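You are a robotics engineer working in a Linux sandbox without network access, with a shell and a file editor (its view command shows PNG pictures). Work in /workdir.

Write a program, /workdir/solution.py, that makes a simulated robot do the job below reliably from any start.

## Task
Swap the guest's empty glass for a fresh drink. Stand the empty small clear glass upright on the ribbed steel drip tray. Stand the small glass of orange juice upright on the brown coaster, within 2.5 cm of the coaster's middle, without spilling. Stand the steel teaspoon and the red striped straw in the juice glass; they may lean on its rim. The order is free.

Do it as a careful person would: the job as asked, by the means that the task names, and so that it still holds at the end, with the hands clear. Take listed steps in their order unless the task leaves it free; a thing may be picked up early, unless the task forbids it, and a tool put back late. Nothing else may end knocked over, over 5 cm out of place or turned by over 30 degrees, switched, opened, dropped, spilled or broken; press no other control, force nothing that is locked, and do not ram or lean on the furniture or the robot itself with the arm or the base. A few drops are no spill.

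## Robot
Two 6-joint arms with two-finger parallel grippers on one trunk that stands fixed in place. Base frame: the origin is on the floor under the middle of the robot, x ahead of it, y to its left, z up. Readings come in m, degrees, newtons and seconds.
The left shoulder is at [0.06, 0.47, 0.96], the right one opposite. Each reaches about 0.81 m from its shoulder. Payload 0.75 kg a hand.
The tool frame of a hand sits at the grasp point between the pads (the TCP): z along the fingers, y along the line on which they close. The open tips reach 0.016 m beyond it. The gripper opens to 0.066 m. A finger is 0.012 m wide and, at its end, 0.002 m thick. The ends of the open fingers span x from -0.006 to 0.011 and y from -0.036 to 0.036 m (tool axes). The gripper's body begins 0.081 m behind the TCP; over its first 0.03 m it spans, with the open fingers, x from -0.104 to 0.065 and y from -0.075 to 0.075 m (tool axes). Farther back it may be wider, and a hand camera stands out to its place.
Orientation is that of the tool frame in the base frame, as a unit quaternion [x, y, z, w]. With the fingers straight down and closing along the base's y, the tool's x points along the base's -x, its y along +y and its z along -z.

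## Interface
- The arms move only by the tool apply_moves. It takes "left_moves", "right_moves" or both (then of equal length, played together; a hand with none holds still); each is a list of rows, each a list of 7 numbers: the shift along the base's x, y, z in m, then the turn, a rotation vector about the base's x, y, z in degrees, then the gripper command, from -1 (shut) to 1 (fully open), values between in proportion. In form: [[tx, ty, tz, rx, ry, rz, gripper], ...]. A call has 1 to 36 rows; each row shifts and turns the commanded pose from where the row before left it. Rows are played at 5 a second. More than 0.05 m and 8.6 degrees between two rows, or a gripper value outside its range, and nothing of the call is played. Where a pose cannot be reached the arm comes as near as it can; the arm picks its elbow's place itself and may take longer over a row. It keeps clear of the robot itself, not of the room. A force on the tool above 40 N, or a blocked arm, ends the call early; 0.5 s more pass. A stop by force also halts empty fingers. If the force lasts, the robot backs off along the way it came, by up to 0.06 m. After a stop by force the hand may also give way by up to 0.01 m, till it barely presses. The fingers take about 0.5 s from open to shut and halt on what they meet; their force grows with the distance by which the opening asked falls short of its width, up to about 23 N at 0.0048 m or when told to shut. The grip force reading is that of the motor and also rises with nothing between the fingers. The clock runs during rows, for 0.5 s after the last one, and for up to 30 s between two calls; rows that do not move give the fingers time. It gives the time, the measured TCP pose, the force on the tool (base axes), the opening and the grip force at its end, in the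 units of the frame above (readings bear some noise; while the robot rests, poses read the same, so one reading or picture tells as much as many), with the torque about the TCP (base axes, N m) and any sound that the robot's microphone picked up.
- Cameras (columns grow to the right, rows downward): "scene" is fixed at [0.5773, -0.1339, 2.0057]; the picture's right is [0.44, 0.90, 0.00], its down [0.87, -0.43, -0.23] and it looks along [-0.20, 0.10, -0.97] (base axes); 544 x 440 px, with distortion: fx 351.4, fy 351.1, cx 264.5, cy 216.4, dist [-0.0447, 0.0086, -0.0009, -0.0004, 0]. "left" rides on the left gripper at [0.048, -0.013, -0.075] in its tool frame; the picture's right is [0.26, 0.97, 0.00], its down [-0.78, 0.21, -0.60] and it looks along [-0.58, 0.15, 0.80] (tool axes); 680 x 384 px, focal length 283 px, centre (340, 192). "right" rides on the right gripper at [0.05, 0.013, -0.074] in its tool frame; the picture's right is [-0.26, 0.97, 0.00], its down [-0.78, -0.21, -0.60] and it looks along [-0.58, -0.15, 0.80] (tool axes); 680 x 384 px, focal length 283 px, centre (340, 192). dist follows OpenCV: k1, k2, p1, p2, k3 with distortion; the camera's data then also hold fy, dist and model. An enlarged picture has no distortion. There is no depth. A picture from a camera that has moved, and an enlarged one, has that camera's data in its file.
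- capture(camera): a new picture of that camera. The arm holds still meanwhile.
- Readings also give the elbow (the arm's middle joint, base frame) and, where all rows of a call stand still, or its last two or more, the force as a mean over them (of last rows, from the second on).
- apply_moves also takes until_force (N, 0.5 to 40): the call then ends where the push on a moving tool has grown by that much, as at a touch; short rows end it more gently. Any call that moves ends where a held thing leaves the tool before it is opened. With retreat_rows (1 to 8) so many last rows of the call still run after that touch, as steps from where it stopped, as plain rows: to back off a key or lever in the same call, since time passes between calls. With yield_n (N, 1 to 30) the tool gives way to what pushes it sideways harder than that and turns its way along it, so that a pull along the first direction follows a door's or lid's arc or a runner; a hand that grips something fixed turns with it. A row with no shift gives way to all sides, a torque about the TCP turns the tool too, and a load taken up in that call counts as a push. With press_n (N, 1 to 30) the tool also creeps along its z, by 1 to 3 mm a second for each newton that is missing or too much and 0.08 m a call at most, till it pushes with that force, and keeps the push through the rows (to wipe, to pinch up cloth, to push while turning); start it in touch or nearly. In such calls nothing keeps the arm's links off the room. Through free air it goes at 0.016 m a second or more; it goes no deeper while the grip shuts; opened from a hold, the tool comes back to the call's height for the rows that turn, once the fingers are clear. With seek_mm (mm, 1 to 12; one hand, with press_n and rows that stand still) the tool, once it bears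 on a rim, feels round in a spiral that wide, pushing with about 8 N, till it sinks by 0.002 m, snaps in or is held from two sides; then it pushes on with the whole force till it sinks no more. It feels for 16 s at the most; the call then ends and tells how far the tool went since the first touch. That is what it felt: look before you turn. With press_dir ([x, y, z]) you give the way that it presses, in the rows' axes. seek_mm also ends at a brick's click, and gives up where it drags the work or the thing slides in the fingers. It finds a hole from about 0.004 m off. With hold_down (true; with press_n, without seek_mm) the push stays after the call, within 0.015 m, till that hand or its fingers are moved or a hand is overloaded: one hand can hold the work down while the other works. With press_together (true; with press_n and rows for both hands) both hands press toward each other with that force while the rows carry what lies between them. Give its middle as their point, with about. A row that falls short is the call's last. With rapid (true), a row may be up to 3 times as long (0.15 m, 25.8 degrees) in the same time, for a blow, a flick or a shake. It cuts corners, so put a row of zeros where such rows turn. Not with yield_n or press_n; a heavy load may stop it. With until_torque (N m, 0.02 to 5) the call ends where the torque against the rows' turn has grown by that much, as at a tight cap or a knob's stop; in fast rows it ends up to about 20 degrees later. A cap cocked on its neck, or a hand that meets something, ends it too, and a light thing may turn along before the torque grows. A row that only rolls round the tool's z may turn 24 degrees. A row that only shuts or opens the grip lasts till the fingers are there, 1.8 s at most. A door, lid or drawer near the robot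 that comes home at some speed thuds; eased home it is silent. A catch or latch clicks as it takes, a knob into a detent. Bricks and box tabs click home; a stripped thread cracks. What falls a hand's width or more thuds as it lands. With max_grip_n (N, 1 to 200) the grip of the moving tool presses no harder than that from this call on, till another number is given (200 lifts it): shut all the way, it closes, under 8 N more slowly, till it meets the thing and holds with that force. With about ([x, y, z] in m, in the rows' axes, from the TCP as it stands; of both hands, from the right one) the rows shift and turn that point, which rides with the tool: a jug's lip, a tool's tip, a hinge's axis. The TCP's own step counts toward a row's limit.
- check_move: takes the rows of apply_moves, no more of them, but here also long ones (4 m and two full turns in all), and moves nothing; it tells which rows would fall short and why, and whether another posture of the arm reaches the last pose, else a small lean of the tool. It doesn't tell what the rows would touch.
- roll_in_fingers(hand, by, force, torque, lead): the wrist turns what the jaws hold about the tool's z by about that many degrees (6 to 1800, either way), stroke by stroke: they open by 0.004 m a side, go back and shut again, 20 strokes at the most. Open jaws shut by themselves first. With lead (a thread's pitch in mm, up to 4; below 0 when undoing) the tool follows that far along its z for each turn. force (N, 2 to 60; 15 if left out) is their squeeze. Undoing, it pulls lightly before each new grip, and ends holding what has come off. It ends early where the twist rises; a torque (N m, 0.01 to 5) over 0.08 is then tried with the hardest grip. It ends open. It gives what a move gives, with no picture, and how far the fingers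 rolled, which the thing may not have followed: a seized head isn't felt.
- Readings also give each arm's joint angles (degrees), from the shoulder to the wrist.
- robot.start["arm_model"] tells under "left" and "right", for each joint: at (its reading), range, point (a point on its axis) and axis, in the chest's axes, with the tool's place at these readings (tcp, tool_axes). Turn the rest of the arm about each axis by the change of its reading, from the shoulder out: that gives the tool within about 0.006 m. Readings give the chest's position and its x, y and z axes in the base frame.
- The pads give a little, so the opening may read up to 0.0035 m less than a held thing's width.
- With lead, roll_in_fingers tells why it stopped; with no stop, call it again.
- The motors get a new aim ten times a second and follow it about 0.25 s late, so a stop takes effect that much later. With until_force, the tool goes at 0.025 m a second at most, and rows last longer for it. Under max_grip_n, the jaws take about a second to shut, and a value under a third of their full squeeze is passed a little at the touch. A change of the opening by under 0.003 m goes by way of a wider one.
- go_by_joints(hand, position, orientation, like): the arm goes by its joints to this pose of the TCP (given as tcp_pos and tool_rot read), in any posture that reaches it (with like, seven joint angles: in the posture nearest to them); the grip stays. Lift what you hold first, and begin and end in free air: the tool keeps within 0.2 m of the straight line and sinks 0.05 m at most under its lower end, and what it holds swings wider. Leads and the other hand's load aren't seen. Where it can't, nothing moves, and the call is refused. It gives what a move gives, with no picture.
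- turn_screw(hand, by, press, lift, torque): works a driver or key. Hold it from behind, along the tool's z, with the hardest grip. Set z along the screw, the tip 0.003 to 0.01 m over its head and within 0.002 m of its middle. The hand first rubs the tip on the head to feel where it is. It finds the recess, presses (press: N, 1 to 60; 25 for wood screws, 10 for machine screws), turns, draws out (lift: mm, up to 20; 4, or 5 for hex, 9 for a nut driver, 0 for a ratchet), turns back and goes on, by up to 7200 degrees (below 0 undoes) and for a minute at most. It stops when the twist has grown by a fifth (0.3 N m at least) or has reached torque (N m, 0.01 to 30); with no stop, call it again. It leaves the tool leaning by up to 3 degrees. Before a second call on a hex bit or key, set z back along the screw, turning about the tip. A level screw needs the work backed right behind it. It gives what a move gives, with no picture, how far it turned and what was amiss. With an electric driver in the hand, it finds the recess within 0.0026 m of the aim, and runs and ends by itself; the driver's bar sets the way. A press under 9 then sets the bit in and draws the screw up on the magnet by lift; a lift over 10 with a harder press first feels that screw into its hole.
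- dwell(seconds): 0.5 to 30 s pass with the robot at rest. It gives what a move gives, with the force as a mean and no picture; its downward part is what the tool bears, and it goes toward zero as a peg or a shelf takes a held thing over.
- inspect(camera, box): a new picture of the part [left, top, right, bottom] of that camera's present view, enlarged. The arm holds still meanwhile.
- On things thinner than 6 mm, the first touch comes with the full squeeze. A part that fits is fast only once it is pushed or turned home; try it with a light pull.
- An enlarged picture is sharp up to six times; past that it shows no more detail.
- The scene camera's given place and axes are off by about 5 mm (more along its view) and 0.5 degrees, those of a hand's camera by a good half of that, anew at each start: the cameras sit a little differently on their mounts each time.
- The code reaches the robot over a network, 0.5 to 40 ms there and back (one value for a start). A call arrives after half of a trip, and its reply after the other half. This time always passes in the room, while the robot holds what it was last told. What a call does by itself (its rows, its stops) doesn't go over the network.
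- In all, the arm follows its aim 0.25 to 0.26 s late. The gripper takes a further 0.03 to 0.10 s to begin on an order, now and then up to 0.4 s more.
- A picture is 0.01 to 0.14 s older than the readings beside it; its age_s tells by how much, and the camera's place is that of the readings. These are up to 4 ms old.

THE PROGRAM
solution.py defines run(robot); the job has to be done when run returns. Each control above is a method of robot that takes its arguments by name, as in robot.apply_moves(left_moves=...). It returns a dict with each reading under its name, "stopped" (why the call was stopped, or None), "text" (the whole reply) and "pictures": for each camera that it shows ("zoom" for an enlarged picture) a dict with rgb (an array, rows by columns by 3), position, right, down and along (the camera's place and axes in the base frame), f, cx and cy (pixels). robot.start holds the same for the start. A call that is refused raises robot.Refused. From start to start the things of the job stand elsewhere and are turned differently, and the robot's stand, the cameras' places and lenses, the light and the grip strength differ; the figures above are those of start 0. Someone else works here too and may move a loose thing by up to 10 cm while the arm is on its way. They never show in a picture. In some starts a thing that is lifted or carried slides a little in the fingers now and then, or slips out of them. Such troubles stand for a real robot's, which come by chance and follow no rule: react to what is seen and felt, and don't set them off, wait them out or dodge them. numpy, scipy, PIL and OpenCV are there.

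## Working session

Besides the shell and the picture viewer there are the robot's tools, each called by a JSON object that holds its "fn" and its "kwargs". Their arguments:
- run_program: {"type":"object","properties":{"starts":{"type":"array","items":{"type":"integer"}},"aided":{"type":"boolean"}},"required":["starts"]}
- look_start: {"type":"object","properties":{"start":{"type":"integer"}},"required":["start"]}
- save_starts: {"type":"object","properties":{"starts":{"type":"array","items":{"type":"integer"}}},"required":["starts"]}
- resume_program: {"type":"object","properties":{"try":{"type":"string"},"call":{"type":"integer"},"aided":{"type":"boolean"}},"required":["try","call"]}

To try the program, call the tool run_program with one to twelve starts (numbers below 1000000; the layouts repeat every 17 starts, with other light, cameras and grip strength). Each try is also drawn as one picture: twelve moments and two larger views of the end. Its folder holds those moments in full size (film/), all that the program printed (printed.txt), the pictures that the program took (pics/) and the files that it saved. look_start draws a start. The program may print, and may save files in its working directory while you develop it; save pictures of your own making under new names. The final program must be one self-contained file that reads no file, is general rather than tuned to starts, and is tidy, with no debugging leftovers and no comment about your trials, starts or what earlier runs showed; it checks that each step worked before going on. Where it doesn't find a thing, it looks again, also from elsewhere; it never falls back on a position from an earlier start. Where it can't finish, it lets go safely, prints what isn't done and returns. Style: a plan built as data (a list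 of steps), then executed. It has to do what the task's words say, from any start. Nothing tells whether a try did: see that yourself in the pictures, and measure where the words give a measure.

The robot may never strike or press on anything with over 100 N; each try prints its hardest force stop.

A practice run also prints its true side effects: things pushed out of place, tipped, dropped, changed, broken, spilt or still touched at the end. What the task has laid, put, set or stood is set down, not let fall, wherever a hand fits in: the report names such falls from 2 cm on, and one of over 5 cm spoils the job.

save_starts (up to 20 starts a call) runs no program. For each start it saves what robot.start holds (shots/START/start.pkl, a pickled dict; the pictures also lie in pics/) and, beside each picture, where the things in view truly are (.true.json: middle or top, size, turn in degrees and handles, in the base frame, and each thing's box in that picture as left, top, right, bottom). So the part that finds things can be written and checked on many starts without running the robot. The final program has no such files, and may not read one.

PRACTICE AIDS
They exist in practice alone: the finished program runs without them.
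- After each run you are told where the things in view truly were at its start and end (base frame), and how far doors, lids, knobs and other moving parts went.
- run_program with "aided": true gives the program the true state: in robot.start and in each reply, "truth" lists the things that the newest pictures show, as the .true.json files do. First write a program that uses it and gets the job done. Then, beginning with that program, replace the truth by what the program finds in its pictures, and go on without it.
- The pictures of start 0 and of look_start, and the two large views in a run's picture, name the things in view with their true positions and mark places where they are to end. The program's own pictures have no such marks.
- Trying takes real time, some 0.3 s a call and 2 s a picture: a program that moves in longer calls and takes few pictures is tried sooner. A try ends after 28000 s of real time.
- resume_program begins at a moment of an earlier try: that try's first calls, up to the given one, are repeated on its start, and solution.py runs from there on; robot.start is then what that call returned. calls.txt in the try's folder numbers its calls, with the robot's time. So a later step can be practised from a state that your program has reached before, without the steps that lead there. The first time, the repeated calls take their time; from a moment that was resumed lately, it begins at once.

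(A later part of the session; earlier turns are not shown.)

View /tmp/a.png

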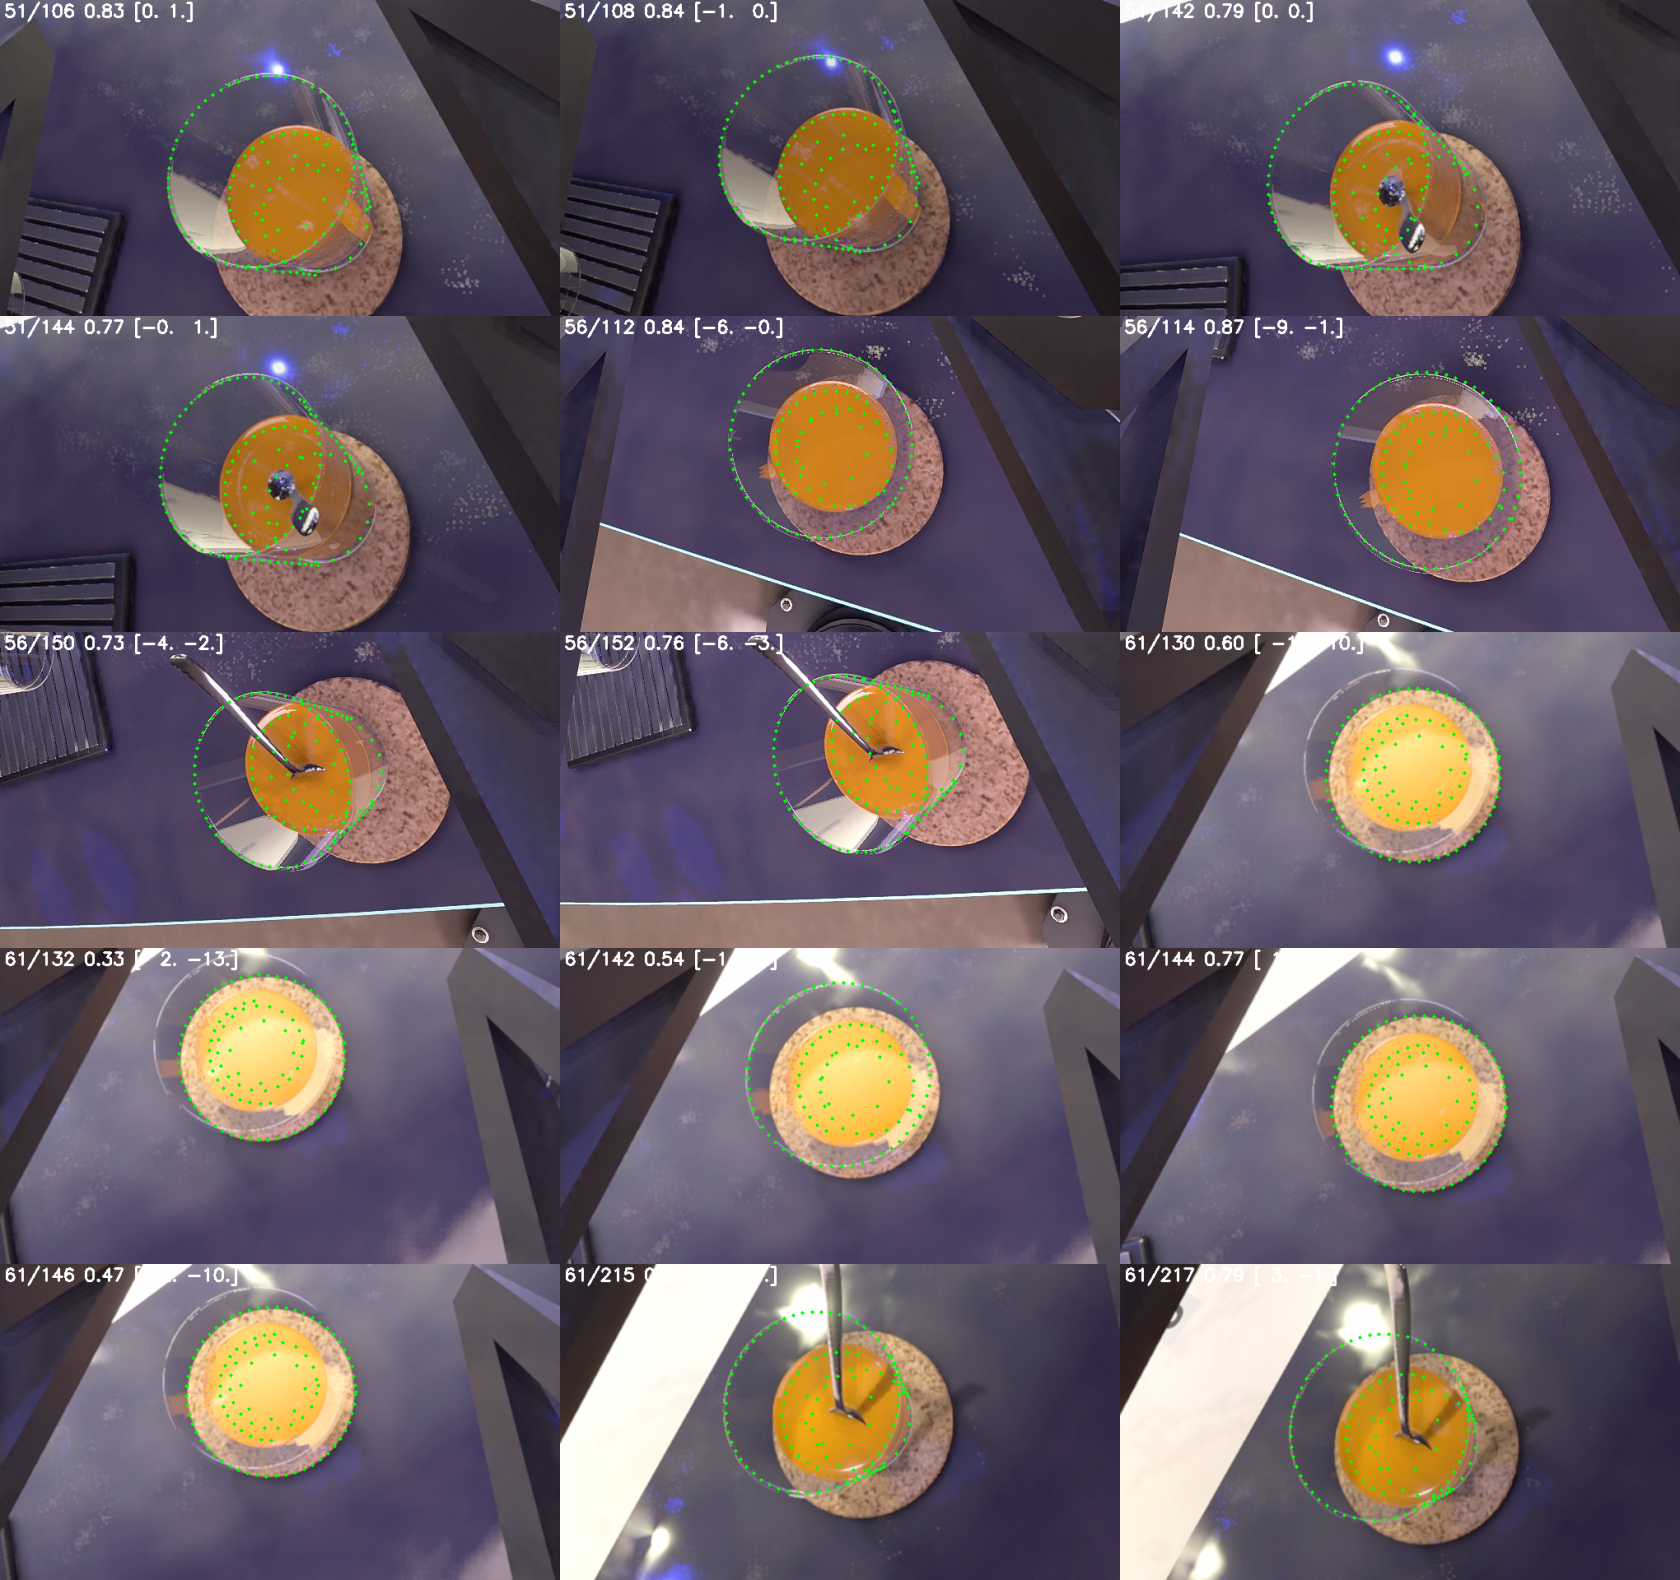

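```bash
cd /workdir && wc -l src/*.py dev/*.py && cat src/a_base.py
```

```text
   355 src/a_base.py
   332 src/b_vision.py
   235 src/c_plan.py
   392 src/d_job.py
    21 dev/along.py
    50 dev/chain.py
    62 dev/collect.py
    19 dev/data.py
    29 dev/e1.py
    26 dev/e2.py
     9 dev/ed.py
    15 dev/ev_empty.py
    23 dev/ev_empty2.py
    11 dev/ev_glass.py
     8 dev/ev_hand.py
    21 dev/ev_lean.py
    17 dev/ev_rod.py
    25 dev/ev_rod2.py
    34 dev/ev_spoon.py
    14 dev/exp_eval.py
    46 dev/exp_spoon.py
    26 dev/foot.py
    19 dev/grasps.py
    41 dev/harness.py
    16 dev/jerr.py
    27 dev/jfit.py
    66 dev/lib0.py
    13 dev/log.py
    12 dev/mkset.py
    43 dev/near_rod.py
    28 dev/ov.py
    29 dev/plantest.py
    23 dev/plantest2.py
    15 dev/show_glass.py
    14 dev/show_hand.py
    51 dev/truth_eyes.py
    36 dev/vis.py
  2203 total
"""Swap a guest's empty glass for a glass of juice with a teaspoon and a straw in it.

The scene camera finds the things; the hand camera lines the fingers up with them.
The glasses are wider than the gripper opens, so they are pinched by the rim and
carried just above the counter. Spoon and straw are picked up near their upper end
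and set into the glass already leaning. Every step is checked and, if need be, redone.
"""
from collections import Counter
from contextlib import suppress
from dataclasses import dataclass, replace
from itertools import product

import cv2
import numpy as np
from scipy.spatial.transform import Rotation

rad = np.radians
UP = np.array([0.0, 0.0, 1.0])

# The counter and the things on it (m).
COUNTER = 0.900
GLASS_HEIGHT, GLASS_FLOOR = 0.085, 0.008
RIM_RADIUS, FOOT_RADIUS, WALL_SLOPE = 0.038, 0.028, rad(7)
JUICE_LEVEL, JUICE_RADIUS = 0.045, 0.031
COASTER_RADIUS, COASTER_HEIGHT = 0.050, 0.006
TRAY_SIZE, TRAY_HEIGHT = np.array([0.160, 0.190]), 0.011
LENGTH = {"spoon": 0.140, "straw": 0.197}
AXIS_HEIGHT = {"spoon": 0.006, "straw": 0.003}
HEIGHT = {"tray": TRAY_HEIGHT, "coaster": COASTER_HEIGHT}

# The arms: shoulder to elbow, elbow to wrist, wrist to TCP (m).
UPPER_ARM, FOREARM, HAND = np.array([0.0595, 0.0, 0.3]), 0.3, 0.2
WRIST_REACH = 0.590
JOINT_LOW = rad([-110, -60, 0, -120, 20, -168])
JOINT_HIGH = rad([110, 66, 150, 120, 120, 168])
JOINT_LAG = rad([0.15, 0.92, 0.45, 0.10, 0.20, 0.05])
FULL_OPENING, FINGERTIP, THINNEST_HOLD = 0.066, 0.016, 0.0006
HAND_CAMERA = np.array([0.05, 0.0, -0.074])


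class Trouble(Exception):
    """An attempt at a step has failed."""


class Blocked(Trouble):
    """A step cannot be begun as things stand."""


# ---------------------------------------------------------------- geometry

def turn(vector):
    return Rotation.from_rotvec(vector).as_matrix()


def turn_vector(matrix):
    return Rotation.from_matrix(matrix).as_rotvec()


def about_y(angle):
    c, s = np.cos(angle), np.sin(angle)
    return np.array([[c, 0.0, s], [0.0, 1.0, 0.0], [-s, 0.0, c]])


def about_z(angle):
    c, s = np.cos(angle), np.sin(angle)
    return np.array([[c, -s, 0.0], [s, c, 0.0], [0.0, 0.0, 1.0]])


def heading(angle):
    return np.array([np.cos(angle), np.sin(angle), 0.0])


def angle_of(vector):
    return float(np.arctan2(vector[1], vector[0]))


def wrap(angle):
    return (angle + np.pi) % (2 * np.pi) - np.pi


def apart(a, b):
    """The level distance between two points."""
    return float(np.hypot(a[0] - b[0], a[1] - b[1]))


def at_height(point, z):
    return np.array([point[0], point[1], z])


def circle(centre, radius, count):
    angles = np.arange(count) * 2 * np.pi / count
    return centre + radius * np.c_[np.cos(angles), np.sin(angles), np.zeros(count)]


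def eased(count):
    """Fractions of a way that start and end slowly."""
    t = np.arange(1, count + 1) / count
    return 0.5 * t + 0.25 * (1 - np.cos(np.pi * t))


@dataclass
class Pose:
    pos: np.ndarray
    rot: np.ndarray

    def shifted(self, shift):
        return Pose(self.pos + shift, self.rot)

    def backed(self, distance):
        return self.shifted(-distance * self.rot[:, 2])

    def turned(self, rotation, pivot):
        return Pose(pivot + rotation @ (self.pos - pivot), rotation @ self.rot)

    def to_base(self, points):
        return points @ self.rot.T + self.pos

    def to_tool(self, points):
        return (points - self.pos) @ self.rot

    def towards(self, other, t):
        step = turn(t * turn_vector(other.rot @ self.rot.T))
        return Pose(self.pos + t * (other.pos - self.pos), step @ self.rot)


@dataclass
class Thing:
    """pos is the middle of its underside, and yaw points to a lying rod's foot (the spoon's bowl).

    A rod that stands in the glass has the glass's pos, and leans towards its yaw.
    tilt is the turn about the TCP by which a hand's readings were off when its camera saw the thing.
    """
    name: str
    pos: np.ndarray
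    yaw: float = 0.0
    standing: bool = False
    score: float = 0.0
    tilt: tuple = (0.0, 0.0, 0.0)

    @property
    def pose(self):
        return Pose(self.pos, about_z(self.yaw))

    def points(self):
        """Points on its outside, for keeping clear of it."""
        if self.standing:
            points = leaning_axis(0.0, LENGTH[self.name], 20)
        elif self.name == "straw":
            points = np.outer(np.linspace(-0.5, 0.5, 25), [LENGTH["straw"], 0, 0]) + 0.006 * UP
        elif self.name == "spoon":
            handle = np.outer(np.linspace(-0.5, 0.5, 18), [LENGTH["spoon"], 0, 0])
            points = np.vstack([handle, circle(np.array([0.047, 0, 0]), 0.015, 10)]) + 0.012 * UP
        elif self.name == "coaster":
            points = np.vstack([circle(COASTER_HEIGHT * UP, COASTER_RADIUS * k, 24) for k in (0.5, 1)])
        elif self.name == "tray":
            points = np.array(list(product(*np.linspace(-TRAY_SIZE / 2, TRAY_SIZE / 2, 11).T, [TRAY_HEIGHT])))
        else:
            points = np.vstack([circle(k * GLASS_HEIGHT * UP, FOOT_RADIUS + k * (RIM_RADIUS - FOOT_RADIUS), 20)
                                for k in np.linspace(0, 1, 6)])
        return self.pose.to_base(points)

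    def inset(self, point):
        """How far within the edge of this tray or coaster the point lies."""
        if self.name == "tray":
            return float((TRAY_SIZE / 2 - abs(self.pose.to_tool(point)[:2])).min())
        return COASTER_RADIUS - apart(self.pos, point)


def leaning_axis(first, last, count, foot=-0.022):
    """Points of a rod that rests in a glass and leans on its rim, by their distance from the rod's foot."""
    lean = np.arctan2(RIM_RADIUS - 0.005 - foot, GLASS_HEIGHT - GLASS_FLOOR)
    return np.array([foot, 0, GLASS_FLOOR]) + np.outer(np.linspace(first, last, count), about_y(lean) @ UP)


def hand_boxes(opening):
    """The hand as boxes in the tool frame: their low corners and their high corners."""
    boxes = [((-0.104, -0.035, -0.150), (0.0, 0.035, -0.081)),
             ((-0.035, -0.078, -0.125), (0.035, 0.078, -0.075)),
             ((0.0, -0.030, -0.125), (0.070, 0.030, -0.070)),
             ((-0.040, -0.040, -0.240), (0.040, 0.040, -0.125))]
    stations = [0.0, 0.008, 0.018, 0.030, 0.045, 0.092]
    for near, far in zip(stations, stations[1:]):
        wide, outer = min(0.006 + 0.33 * far, 0.032), opening / 2 + 0.002 + 0.42 * far
        for low, high in ((opening / 2, outer), (-outer, -opening / 2)):
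            boxes.append(((-wide, low, FINGERTIP - far), (wide, high, FINGERTIP - near)))
    return np.array(boxes).transpose(1, 0, 2)


def clearance(pose, boxes, points):
    """The least distance from the hand at this pose to any of the points."""
    local = pose.to_tool(points)
    local = local[np.linalg.norm(local + 0.1 * UP, axis=1) < 0.25][:, None]
    if not len(local):
        return 0.1
    outside = np.maximum(np.maximum(boxes[0] - local, local - boxes[1]), 0)
    return min(0.1, float(np.sqrt((outside ** 2).sum(axis=2).min())))


def lowest(pose, boxes):
    """The height of the boxes' lowest corner."""
    return float(pose.pos[2] + np.minimum(boxes[0] * pose.rot[2], boxes[1] * pose.rot[2]).sum(axis=1).min())


def gap(a, b):
    return float(np.sqrt(((a[:, None] - b) ** 2).sum(axis=2).min())) if len(a) and len(b) else 1.0


# ---------------------------------------------------------------- the arms

class Arm:
    """One arm: its kinematics, and moves that make up for its joints' lag and sag."""

    def __init__(self, robot, side):
        self.robot, self.side = robot, side
        self.shoulder = np.array(robot.start["chest position"]) + robot.start["arm_model"][side]["point"][1]
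        self.read(robot.start)
        self.command = self.pose
        self.aim = self.joints
        self.trend = np.zeros(6)
        self.trim_pos, self.trim_rot = np.zeros(3), np.zeros(3)
        self.opening = FULL_OPENING
        self.parked = False
        self.failed_grips = Counter()

    def read(self, reply):
        self.pose = Pose(np.array(reply[self.side + "_tcp_pos"]),
                         Rotation.from_quat(reply[self.side + "_tool_rot"]).as_matrix())
        self.joints = self.inverse(self.pose)
        self.width = reply[self.side + "_gripper_width"]
        self.push = reply[self.side + "_wrist_force"][2]

    def bearing(self, point):
        return angle_of(point - self.shoulder)

    def forward(self, q):
        upper = about_z(q[0]) @ about_y(q[1])
        fore = upper @ about_y(q[2])
        rot = fore @ about_z(q[3]) @ about_y(q[4]) @ about_z(q[5])
        return Pose(self.shoulder + upper @ UPPER_ARM + FOREARM * fore[:, 2] + HAND * rot[:, 2], rot)

    def wrist(self, pose):
        return pose.pos - HAND * pose.rot[:, 2] - self.shoulder

    def inverse(self, pose):
        w, upper, offset = self.wrist(pose), np.linalg.norm(UPPER_ARM), np.arctan2(UPPER_ARM[0], UPPER_ARM[2])
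        bend = np.arccos(np.clip((w @ w - upper ** 2 - FOREARM ** 2) / (2 * upper * FOREARM), -1, 1))
        lean = (np.arctan2(np.hypot(w[0], w[1]), w[2])
                - np.arctan2(FOREARM * np.sin(bend), upper + FOREARM * np.cos(bend)))
        m = (about_z(angle_of(w)) @ about_y(lean + bend)).T @ pose.rot
        return np.array([angle_of(w), lean - offset, bend + offset, np.arctan2(m[1, 2], m[0, 2]),
                         np.arccos(np.clip(m[2, 2], -1, 1)), np.arctan2(m[2, 1], -m[2, 0])])

    def strain(self, *poses):
        """How near the poses come to the arm's limits: 0 is easy, infinity out of reach."""
        worst = 0.0
        for pose in poses:
            spare = WRIST_REACH - np.linalg.norm(self.wrist(pose))
            if spare < 0:
                return np.inf
            q = self.inverse(pose)
            room = np.minimum(q - JOINT_LOW, JOINT_HIGH - q).min()
            if room < 0:
                return np.inf
            worst = max(worst, 4 * max(0, 1 - spare / 0.04) ** 2 + max(0, 1 - room / rad(20)) ** 2 + 0.3 * q[3] ** 2)
        return worst

    def raised(self, pose, rise):
        """The pose so much higher, drawn in as far as the arm's length demands."""
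        w = self.wrist(pose) + rise * UP
        out, most = np.hypot(w[0], w[1]), np.sqrt(max((WRIST_REACH - 0.015) ** 2 - w[2] ** 2, 0.01))
        return pose.shifted(rise * UP + min(0.0, most - out) * heading(angle_of(w)))

    def follow(self, path, opening=None, rest=0, free=True):
        """Go through joint positions. In free air, what is missed at the end trims later commands."""
        if opening is not None:
            self.opening = opening
        if free and len(path):
            self.aim = self.joints
        commands = [self.command]
        for q in path:
            self.trend = np.clip(self.trend + (q - self.aim) / rad(0.12), -1, 1)
            self.aim = q
            ahead = self.forward(q + JOINT_LAG * self.trend)
            ahead, last = Pose(ahead.pos + self.trim_pos, turn(self.trim_rot) @ ahead.rot), commands[-1]
            parts = int(max(np.linalg.norm(ahead.pos - last.pos) / 0.048,
                            np.linalg.norm(turn_vector(ahead.rot @ last.rot.T)) / rad(8.4))) + 1
            commands += [last.towards(ahead, (k + 1) / parts) for k in range(parts)]
        commands += [commands[-1]] * rest
        grip = float(np.clip(2 * self.opening / FULL_OPENING - 1, -1, 1))
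        rows = [[*map(float, b.pos - a.pos), *map(float, np.degrees(turn_vector(b.rot @ a.rot.T))), grip]
                for a, b in zip(commands, commands[1:])]
        self.parked = False
        for first in range(0, len(rows), 36):
            try:
                reply = self.robot.apply_moves(**{self.side + "_moves": rows[first:first + 36]})
            except self.robot.Refused as refusal:
                raise Trouble(f"the {self.side} arm refused a move: {refusal}") from refusal
            self.read(reply)
            self.command = commands[min(first + 36, len(rows))]
            if reply["stopped"]:
                self.command, self.aim, self.trend = self.pose, self.joints, np.zeros(6)
                self.trim_pos, self.trim_rot = np.zeros(3), np.zeros(3)
                raise Trouble(f"the {self.side} arm stopped: {reply['stopped']}")
        if free and len(path):
            wanted = self.forward(self.aim)
            self.trim_pos = np.clip(self.trim_pos + 0.7 * (wanted.pos - self.pose.pos), -0.03, 0.03)
            self.trim_rot = np.clip(self.trim_rot + 0.7 * turn_vector(wanted.rot @ self.pose.rot.T), -0.08, 0.08)

    def line_path(self, start, end, speed=0.12):
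        turning = np.linalg.norm(turn_vector(end.rot @ start.rot.T))
        count = int(max(np.linalg.norm(end.pos - start.pos) / (0.2 * speed), turning / rad(40 * speed))) + 1
        return [self.inverse(start.towards(end, t)) for t in eased(count)]

    def swing_path(self, start, end, speed=0.2):
        a, b = self.inverse(start), self.inverse(end)
        count = int(np.linalg.norm((b - a) * [2, 2, 1.4, 1, 1, 1]) / rad(40 * speed)) + 1
        return [a + t * (b - a) for t in eased(count)]

    def line(self, pose, speed=0.12, **options):
        self.follow(self.line_path(self.forward(self.aim), pose, speed), **options)

    def settle(self, tolerance=0.002):
        """Take up what is still missing to the pose last asked for."""
        for _ in range(3):
            if np.linalg.norm(self.forward(self.aim).pos - self.pose.pos) > tolerance:
                self.follow([self.aim], rest=1)

    def grip(self, opening):
        self.follow([], opening=opening, rest=2)

    def holds(self):
        return self.opening == 0 and self.width > THINNEST_HOLD

    def touch_down(self, pose, above, below, push=-np.inf):
        """Sink from above the pose in small steps till the hand stalls with that push."""
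        self.line(pose.shifted(above * UP), speed=0.06)
        self.settle()
        missed = self.pose.pos[2] - self.forward(self.aim).pos[2]
        for height in np.arange(above - 0.004, -below, -0.004):
            self.follow([self.inverse(pose.shifted(height * UP))], free=False)
            behind = self.pose.pos[2] - (pose.pos[2] + height) - missed
            if behind > (0.0045 if self.push > push else 0.014):
                break
        self.aim = self.joints

    def set_down(self, pose, above, below, opening):
        """Touch down, take the push off and let go."""
        self.touch_down(pose, above, below)
        self.trend = np.zeros(6)
        self.follow([self.aim], free=False)
        for _ in range(2):
            if self.push > 5:
                self.trim_pos = self.trim_pos + 0.003 * UP
                self.follow([self.aim], free=False)
        self.grip(opening)
```

```bash
cd /workdir && cat src/b_vision.py | head -420
```

```text
# ---------------------------------------------------------------- seeing

UNSEEN_FIT = 0.2


def project(picture, points):
    rays = points - picture["position"]
    depth = np.maximum(rays @ picture["along"], 0.004)
    return np.stack([picture["cx"] + picture["f"] * (rays @ picture["right"]) / depth,
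                     picture["cy"] + picture["f"] * (rays @ picture["down"]) / depth], axis=-1)


def ramp(value, low, high):
    return np.clip((value - low) / (high - low), 0, 1)


def geometric_mean(scores):
    return np.prod(scores, axis=0) ** (1 / len(scores))


def span(reach, step):
    return step * np.arange(-round(reach / step), round(reach / step) + 1)


def unhidden(picture, hidden):
    """1 for the pixels that lie outside the outlines of all these sets of points, else 0."""
    clear = np.ones(picture["rgb"].shape[:2], np.float32)
    for corners in hidden:
        cv2.fillConvexPoly(clear, cv2.convexHull(project(picture, corners).astype(np.int32)), 0)
    return clear


class View:
    """Layers that tell how well each cell of a picture fits a colour, or hold the doubled angle of an edge in it.

    Edges that run along the ribs' direction, if one is given, are levelled out.
    """

    def __init__(self, rgb, seen, cell, ribs=None):
        self.cell, self.seen = cell, cv2.erode(seen, np.ones((5, 5)), borderValue=0)
        self.rgb = self.blur(rgb.astype(np.float32), 0.0004)
        self.layers = {name: layer * self.seen for name, layer in {**self.colours(), **self.edges(ribs)}.items()}

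    def blur(self, layer, width):
        return cv2.GaussianBlur(layer, (0, 0), width / self.cell)

    def colours(self):
        r, g, b = np.moveaxis(self.rgb, 2, 0) + 4
        green, blue = g / r, b / r
        orange = ramp(blue, 0.32, 0.18) * ramp(green, 0.33, 0.42) * ramp(r, 25, 45)
        cork = ramp(blue, 0.2, 0.35) * ramp(blue, 0.95, 0.8) * ramp(green, 0.9, 0.82) * ramp(green, 0.45, 0.55)
        spot = cv2.getStructuringElement(cv2.MORPH_ELLIPSE, (2 * round(0.004 / self.cell) + 1,) * 2)
        red_spots = cv2.morphologyEx(np.log((r + 8) / (g + 8)), cv2.MORPH_TOPHAT, spot)
        stripes = np.minimum(1, 3 * self.blur(ramp(red_spots, 0.12, 0.3), 0.0015))
        return {"orange": orange, "cork": cork, "stripes": stripes}

    def edges(self, ribs):
        bright = np.log(self.rgb + 15)
        if ribs is not None:
            shifts = np.outer(span(0.009, 0.003), heading(ribs)) / self.cell
            bright -= np.median([cv2.warpAffine(bright, np.array([[1, 0, y], [0, 1, x]]), bright.shape[:2],
                                                borderMode=cv2.BORDER_REPLICATE) for x, y, _ in shifts], axis=0)
        dx, dy = (cv2.Scharr(bright, -1, *order, scale=0.001 / 32 / self.cell) for order in ((0, 1), (1, 0)))
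        along, across, power = (self.blur(part.sum(axis=2), 0.0008)
                                for part in (dx * dx - dy * dy, 2 * dx * dy, dx * dx + dy * dy))
        noise = 1.5 * np.median(power[self.seen > 0]) if self.seen.any() else 0.0
        around = 0.5 * (power + self.blur(power, 0.003)) + noise
        glitter = self.blur(np.sqrt(power), 0.0015)
        return {"edge": (along + 1j * across) / (around + 0.001), "glitter": glitter / (glitter + 0.15)}

    def compare(self, earlier):
        """Add a layer for what has changed since an earlier view of the same place."""
        change = np.log((self.rgb + 15) / (earlier.rgb + 15))
        change = abs(change - np.median(change[self.seen > 0], axis=0)).max(axis=2)
        self.layers["new"] = self.seen * ramp(self.blur(change, 0.001), 0.08, 0.2)


class TopView(View):
    """A picture redrawn as if taken from above, true to scale at the height of its centre."""

    def __init__(self, picture, centre, half, cell, hidden=(), ribs=None):
        self.eye, self.centre, self.middle = np.array(picture["position"]), centre, int(half / cell)
        x, y = np.mgrid[-self.middle:self.middle + 1, -self.middle:self.middle + 1] * cell
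        pixels = project(picture, centre + np.dstack([x, y, 0 * x])).astype(np.float32)
        super().__init__(cv2.remap(picture["rgb"], pixels, None, cv2.INTER_LINEAR, borderMode=cv2.BORDER_REPLICATE),
                         cv2.remap(unhidden(picture, hidden), pixels, None, cv2.INTER_NEAREST), cell, ribs)

    def spread(self, heights):
        """How much larger things at these heights are drawn."""
        return (self.eye[2] - self.centre[2]) / np.maximum(self.eye[2] - heights, 0.01)

    def flatten(self, points):
        return self.eye + (points - self.eye) * self.spread(points[..., 2:])

    def match(self, part, pose, shifts):
        """How well a part of a shape fits at the pose, shifted by each pair of the shifts along x and y."""
        points, weights, layer = pose.to_base(part.points), part.weights, self.layers[part.layer]
        if part.tangents is not None:
            ways = self.flatten(pose.to_base(part.points + 0.01 * part.tangents)) - self.flatten(points)
            weights = -weights * np.exp(-2j * np.arctan2(ways[:, 1], ways[:, 0]))
        cells = (self.flatten(points) - self.centre)[:, :2, None] + self.spread(points[:, 2, None, None]) * shifts
        cells = np.clip(np.rint(cells / self.cell).astype(np.int32) + self.middle, 0, 2 * self.middle)
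        cells = cells[:, 0, :, None] * len(layer) + cells[:, 1, None, :]
        found = np.tensordot(weights.astype(layer.dtype), layer.take(cells), 1).real
        wanted = part.weights.clip(0).astype(np.float32)
        unseen = wanted.sum() - np.tensordot(wanted, self.seen.take(cells), 1)
        return np.maximum((found + UNSEEN_FIT * unseen) / wanted.sum(), 0.01)

    def fit(self, thing, shape, shifts, yaws):
        """The thing shifted and turned to where its shape fits best."""
        best = replace(thing, score=0.0)
        for yaw in thing.yaw + yaws:
            scores = geometric_mean([self.match(part, Pose(thing.pos, about_z(yaw)), shifts) for part in shape])
            row, column = np.unravel_index(scores.argmax(), scores.shape)
            if scores[row, column] > best.score:
                best = replace(thing, pos=thing.pos + [shifts[row], shifts[column], 0], yaw=wrap(yaw),
                               score=float(scores[row, column]))
        return best

    def locate(self, thing, shape, reach):
        """The thing where its shape fits best, within so much of its place and turned any way."""
        turning = np.pi if thing.standing else SYMMETRY.get(thing.name, 0.0) / 2
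        rough = self.fit(thing, shape, span(reach, 0.002 if reach < 0.1 else 0.003), span(turning, rad(4)))
        return self.fit(rough, shape, span(0.004, 0.001), span(min(turning, rad(3)), rad(1)))


class NearView(View):
    """A hand's picture as it is, of a thing so near that its shape changes with every shift.

    A guess is six numbers: a shift of the thing, a tilt of the whole view about the TCP, and a yaw of the thing.
    """

    def __init__(self, picture, centre, tcp, hidden):
        self.picture, self.tcp = picture, tcp
        super().__init__(picture["rgb"], unhidden(picture, hidden),
                         np.linalg.norm(centre - picture["position"]) / picture["f"])

    def match(self, part, pose, guesses):
        """How well a part of a shape fits at the pose, changed by each of the guesses."""
        tilts, yaws = (turn(guesses[:, 3:] * axes).transpose(0, 2, 1) for axes in ([1, 1, 0], [0, 0, 1]))

        def pixels(points):
            placed = points @ pose.rot.T @ yaws + pose.pos + guesses[:, None, :3]
            return project(self.picture, (placed - self.tcp) @ tilts + self.tcp)

        places, weights = pixels(part.points), part.weights
        if part.tangents is not None:
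            ways = (pixels(part.points + 0.002 * part.tangents) - places) @ [1j, 1]
            weights = -weights * ways.conj() / ways
        columns, rows = np.rint(places).astype(int).clip(0, np.array(self.seen.shape[::-1]) - 1).T
        wanted = part.weights.clip(0)
        found = (weights * self.layers[part.layer][rows, columns].T).real.sum(axis=1)
        return np.maximum((found + UNSEEN_FIT * wanted @ (1 - self.seen[rows, columns])) / wanted.sum(), 0.01)

    def locate(self, thing, shape, spread):
        """The thing where its shape fits best: many guesses, of which the better ones are varied less and less."""
        dice, supposed = np.random.default_rng(0), np.r_[0, 0, 0, thing.tilt]
        guesses = supposed + spread * dice.standard_normal((12000, 6))
        for keep, step in ((400, 0.5), (200, 0.4), (100, 0.3), (50, 0.2), (50, 0.15), (20, 0.1), (1, 0.0)):
            scores = geometric_mean([self.match(part, thing.pose, guesses) for part in shape])
            best = np.argsort(-scores * (1 - 0.01 * (((guesses - supposed) / spread) ** 2).sum(axis=1)))[:keep]
            kept = guesses[best]
            varied = kept + step * np.r_[0.006, 0.006, 0.9 * spread[2:]] * dice.standard_normal((12, keep, 6))
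            guesses = np.vstack([kept, *varied])
        return replace(thing, pos=thing.pos + kept[0, :3], yaw=thing.yaw + kept[0, 5], tilt=(*kept[0, 3:5], 0.0),
                       score=float(scores[best[0]]))


@dataclass
class Part:
    """Points of a shape at which a layer is to be found, or (weight below 0) not to be."""
    layer: str
    points: np.ndarray
    weights: np.ndarray
    tangents: np.ndarray = None


def patch(layer, inside, outside):
    weights = np.r_[np.full(len(inside), 1 / len(inside)), np.full(len(outside), -0.7 / len(outside))]
    return Part(layer, np.vstack([inside, outside]), weights)


def outline(layer, curves, weights=None):
    counts = [len(curve) for curve in curves]
    return Part(layer, np.vstack(curves), np.repeat(weights or [1.0] * len(curves), counts),
                np.vstack([np.gradient(curve, axis=0) for curve in curves]))


def mirrored(curve):
    return [curve, curve * [1, -1, 1]]


def spoon_shape():
    x = np.linspace(-0.064, 0.018, 15)
    side = np.c_[x, np.interp(x, [-0.04, 0.018], [0.004, 0.002]),
                 np.interp(x, [-0.064, -0.045, 0.0], [0.002, 0.004, 0.012])]
    end = circle(np.array([-0.0655, 0.0, 0.002]), 0.004, 12)[4:9]
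    beyond = np.linspace([-0.075, 0.004, 0.002], [-0.085, 0.004, 0.002], 3)
    middle, radii = np.array([0.0475, 0.0, 0.008]), np.array([0.0222, 0.014, 0.0])
    normals = circle(0 * UP, 1.0, 28)[np.r_[-13:14]] * radii
    bowl = normals * radii / np.linalg.norm(normals, axis=1, keepdims=True)
    hollow = np.vstack([circle(0 * UP, 0.55, 10), circle(0 * UP, 0.2, 4)]) * radii
    around = circle(0 * UP, 1.0, 16)[np.r_[-6:7]] * (radii + 0.008)
    return [outline("edge", [*mirrored(side[3:]), *mirrored(side[:3]), end, *mirrored(beyond)], [1, 1, 2, 2, 2, -2, -2]),
            outline("edge", [middle + bowl]), patch("glitter", middle + hollow, middle + around)]


def upside_down(shape):
    return [replace(part, points=0.016 * UP + part.points * [1, 1, -1],
                    tangents=None if part.tangents is None else part.tangents * [1, 1, -1]) for part in shape]


def straw_shape():
    axis = np.linspace([-0.096, 0, 0.003], [0.096, 0, 0.003], 33)
    beyond = np.linspace([0.102, 0, 0.003], [0.116, 0, 0.003], 6)
    return [patch("stripes", axis, np.vstack([beyond, beyond * [-1, 1, 1], *mirrored(axis[::3] + [0, 0.01, 0])]))]


def tray_shape():
    (a, b), z = TRAY_SIZE / 2, TRAY_HEIGHT
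    ribs = [np.linspace([x, 0.014 - b, z], [x, b - 0.014, z], 4) for x in np.linspace(0.008 - a, a - 0.008, 15)]
    return [outline("edge", ribs), outline("edge", mirrored(np.linspace([-a, b - 0.003, z], [a, b - 0.003, z], 12)))]


def coaster_shape():
    top = COASTER_HEIGHT * UP
    return [patch("cork", circle(top, COASTER_RADIUS - 0.005, 32), circle(top, COASTER_RADIUS + 0.005, 32)),
            outline("edge", [circle(top, COASTER_RADIUS, 48)])]


def juice_shape():
    top = JUICE_LEVEL * UP
    inside = np.vstack([circle(top, 0.9 * JUICE_RADIUS, 20), circle(top, 0.55 * JUICE_RADIUS, 8)])
    return [patch("orange", inside, circle(top, JUICE_RADIUS + 0.005, 20)),
            outline("edge", [circle(top, JUICE_RADIUS, 40)])]


def glass_shape(sight, foot_weight):
    """The rim, the foot, and the flanks as they stand out to an eye that lies so far from the foot."""
    above_apex = sight[2] * np.tan(WALL_SLOPE) + FOOT_RADIUS
    aside = np.arccos(min(1.0, above_apex / np.hypot(sight[0], sight[1])))
    flanks = [np.linspace(FOOT_RADIUS * way, RIM_RADIUS * way + GLASS_HEIGHT * UP, 2 + int(10 * aside))
              for way in (heading(angle_of(sight) + aside), heading(angle_of(sight) - aside))]
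    return [outline("edge", [circle(GLASS_HEIGHT * UP, RIM_RADIUS - 0.0005, 56), *flanks,
                             circle(0.004 * UP, FOOT_RADIUS - 0.001, 20)], [1, 1, 1, foot_weight])]


def juice_from_aside(sight):
    """The juice's surface, of which only the far edge stands out against something that is not orange."""
    far = circle(0 * UP, 1.0, 32)[np.r_[-8:9]] @ about_z(angle_of(-sight)).T
    top = JUICE_LEVEL * UP
    return [patch("orange", np.vstack([top + (JUICE_RADIUS - 0.003) * far, circle(top, 0.55 * JUICE_RADIUS, 8)]),
                  top + (JUICE_RADIUS + 0.004) * far)]


def leaning_shape(name, foot):
    """What a rod adds to the picture of the juice: from where it comes out, all along it, and up to its top."""
    length = LENGTH[name]
    stretches = [leaning_axis(*stretch, 10, foot) for stretch in ((0.048, 0.07), (0.07, length), (length - 0.03, length))]
    return [patch("new", axis, np.vstack(mirrored(axis + [0, 0.012, 0]))) for axis in stretches]


SHAPES = {"juice": juice_shape, "coaster": coaster_shape, "tray": tray_shape, "spoon": spoon_shape, "straw": straw_shape}
SYMMETRY = {"spoon": rad(360), "straw": rad(180), "tray": rad(180)}
LEVEL = {"tray": TRAY_HEIGHT, "coaster": COASTER_HEIGHT, "juice": JUICE_LEVEL, "empty": GLASS_HEIGHT, **AXIS_HEIGHT}
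EXTENT = {"tray": 0.13, "coaster": 0.06, "juice": 0.06, "empty": 0.07, "straw": 0.12, "spoon": 0.09}
LEAST_SCORE = {"tray": 0.55, "coaster": 0.55, "juice": 0.45, "empty": 0.35, "straw": 0.6, "spoon": 0.44}
LEAST_EMPTY_ON = {"coaster": 0.24, "tray": 0.21}
LEAST_BY_HAND = {"juice": 0.42, "empty": 0.42, "straw": 0.55, "spoon": 0.48}
LEAST_LEANING = 0.62


class Eyes:
    """Takes enlarged pictures, and finds things in them."""

    def __init__(self, robot, arms):
        self.robot = robot
        self.first_pose = {arm.side: arm.pose for arm in arms}

    def enlarge(self, camera, points):
        """A picture of the part of the camera's view that would have shown the points at the start."""
        whole = self.robot.start["pictures"][camera]
        size = np.array(whole["rgb"].shape[1::-1])
        pixels = project(whole, points).clip(0, size)
        low, high = pixels.min(axis=0), pixels.max(axis=0)
        half = size / 2 * max(((high - low) / size).max(), 1 / 8)
        middle = np.clip((low + high) / 2, half, size - half)
        box = [round(value) for value in np.r_[middle - half, middle + half]]
        return self.robot.inspect(camera=camera, box=box)["pictures"]["zoom"]

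    def scene(self, centre, radius):
        return self.enlarge("scene", circle(centre, radius, 12))

    def hand(self, arm, points):
        return self.enlarge(arm.side, self.first_pose[arm.side].to_base(arm.pose.to_tool(points)))

    @staticmethod
    def behind(arm, body=False):
        """The corners of the boxes that the fingers fill, or the whole hand."""
        low, high = hand_boxes(arm.width)[:, 0 if body else 4:]
        return [arm.pose.to_base(np.array(list(product(*zip(a, b))))) for a, b in zip(low, high)]

    @staticmethod
    def spot(picture, thing, reach, hidden=(), ribs=None):
        """The thing's best place within reach of where it is supposed, turned any way."""
        view = TopView(picture, thing.pos + LEVEL[thing.name] * UP, reach + EXTENT[thing.name],
                       0.0007 if reach < 0.1 else 0.001, hidden, ribs)
        shape = SHAPES[thing.name]() if thing.name in SHAPES else glass_shape(view.eye - thing.pos, 2)
        return view.locate(thing, shape, reach)

    def glass_from_above(self, glass):
        return self.scene(glass.pos + GLASS_HEIGHT * UP, 0.13)

    def leaning(self, name, glass, before):
        """The rod as it leans in the glass, told from a picture taken before it was put in; or None."""
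        view, earlier = (TopView(picture, glass.pos + JUICE_LEVEL * UP, 0.17, 0.0008)
                         for picture in (self.glass_from_above(glass), before))
        view.compare(earlier)
        rod = max((view.locate(Thing(name, glass.pos, standing=True), leaning_shape(name, foot), 0.008)
                   for foot in (-0.022, -0.011, 0.0, 0.011)), key=lambda fit: fit.score)
        return replace(rod, pos=glass.pos) if rod.score > LEAST_LEANING else None

    def by_hand(self, arm, thing, reach, height=0.005):
        """The thing as this hand's camera sees it, about so far from its supposed place and height."""
        picture = self.hand(arm, np.vstack([circle(point, 0.028, 8) for point in thing.points()]))
        sight = picture["position"] - thing.pos
        shapes = {"empty": [glass_shape(sight, 1)], "juice": [glass_shape(sight, 1) + juice_from_aside(sight)],
                  "spoon": [spoon_shape(), upside_down(spoon_shape())], "straw": [straw_shape()]}[thing.name]
        spread = np.array([reach / 2, reach / 2, height, *rad([4, 4, 5 if thing.name in LENGTH else 0.1])])
        view = NearView(picture, thing.pos + LEVEL[thing.name] * UP, arm.pose.pos, self.behind(arm))
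        return max((view.locate(thing, shape, spread) for shape in shapes), key=lambda seen: seen.score)
```

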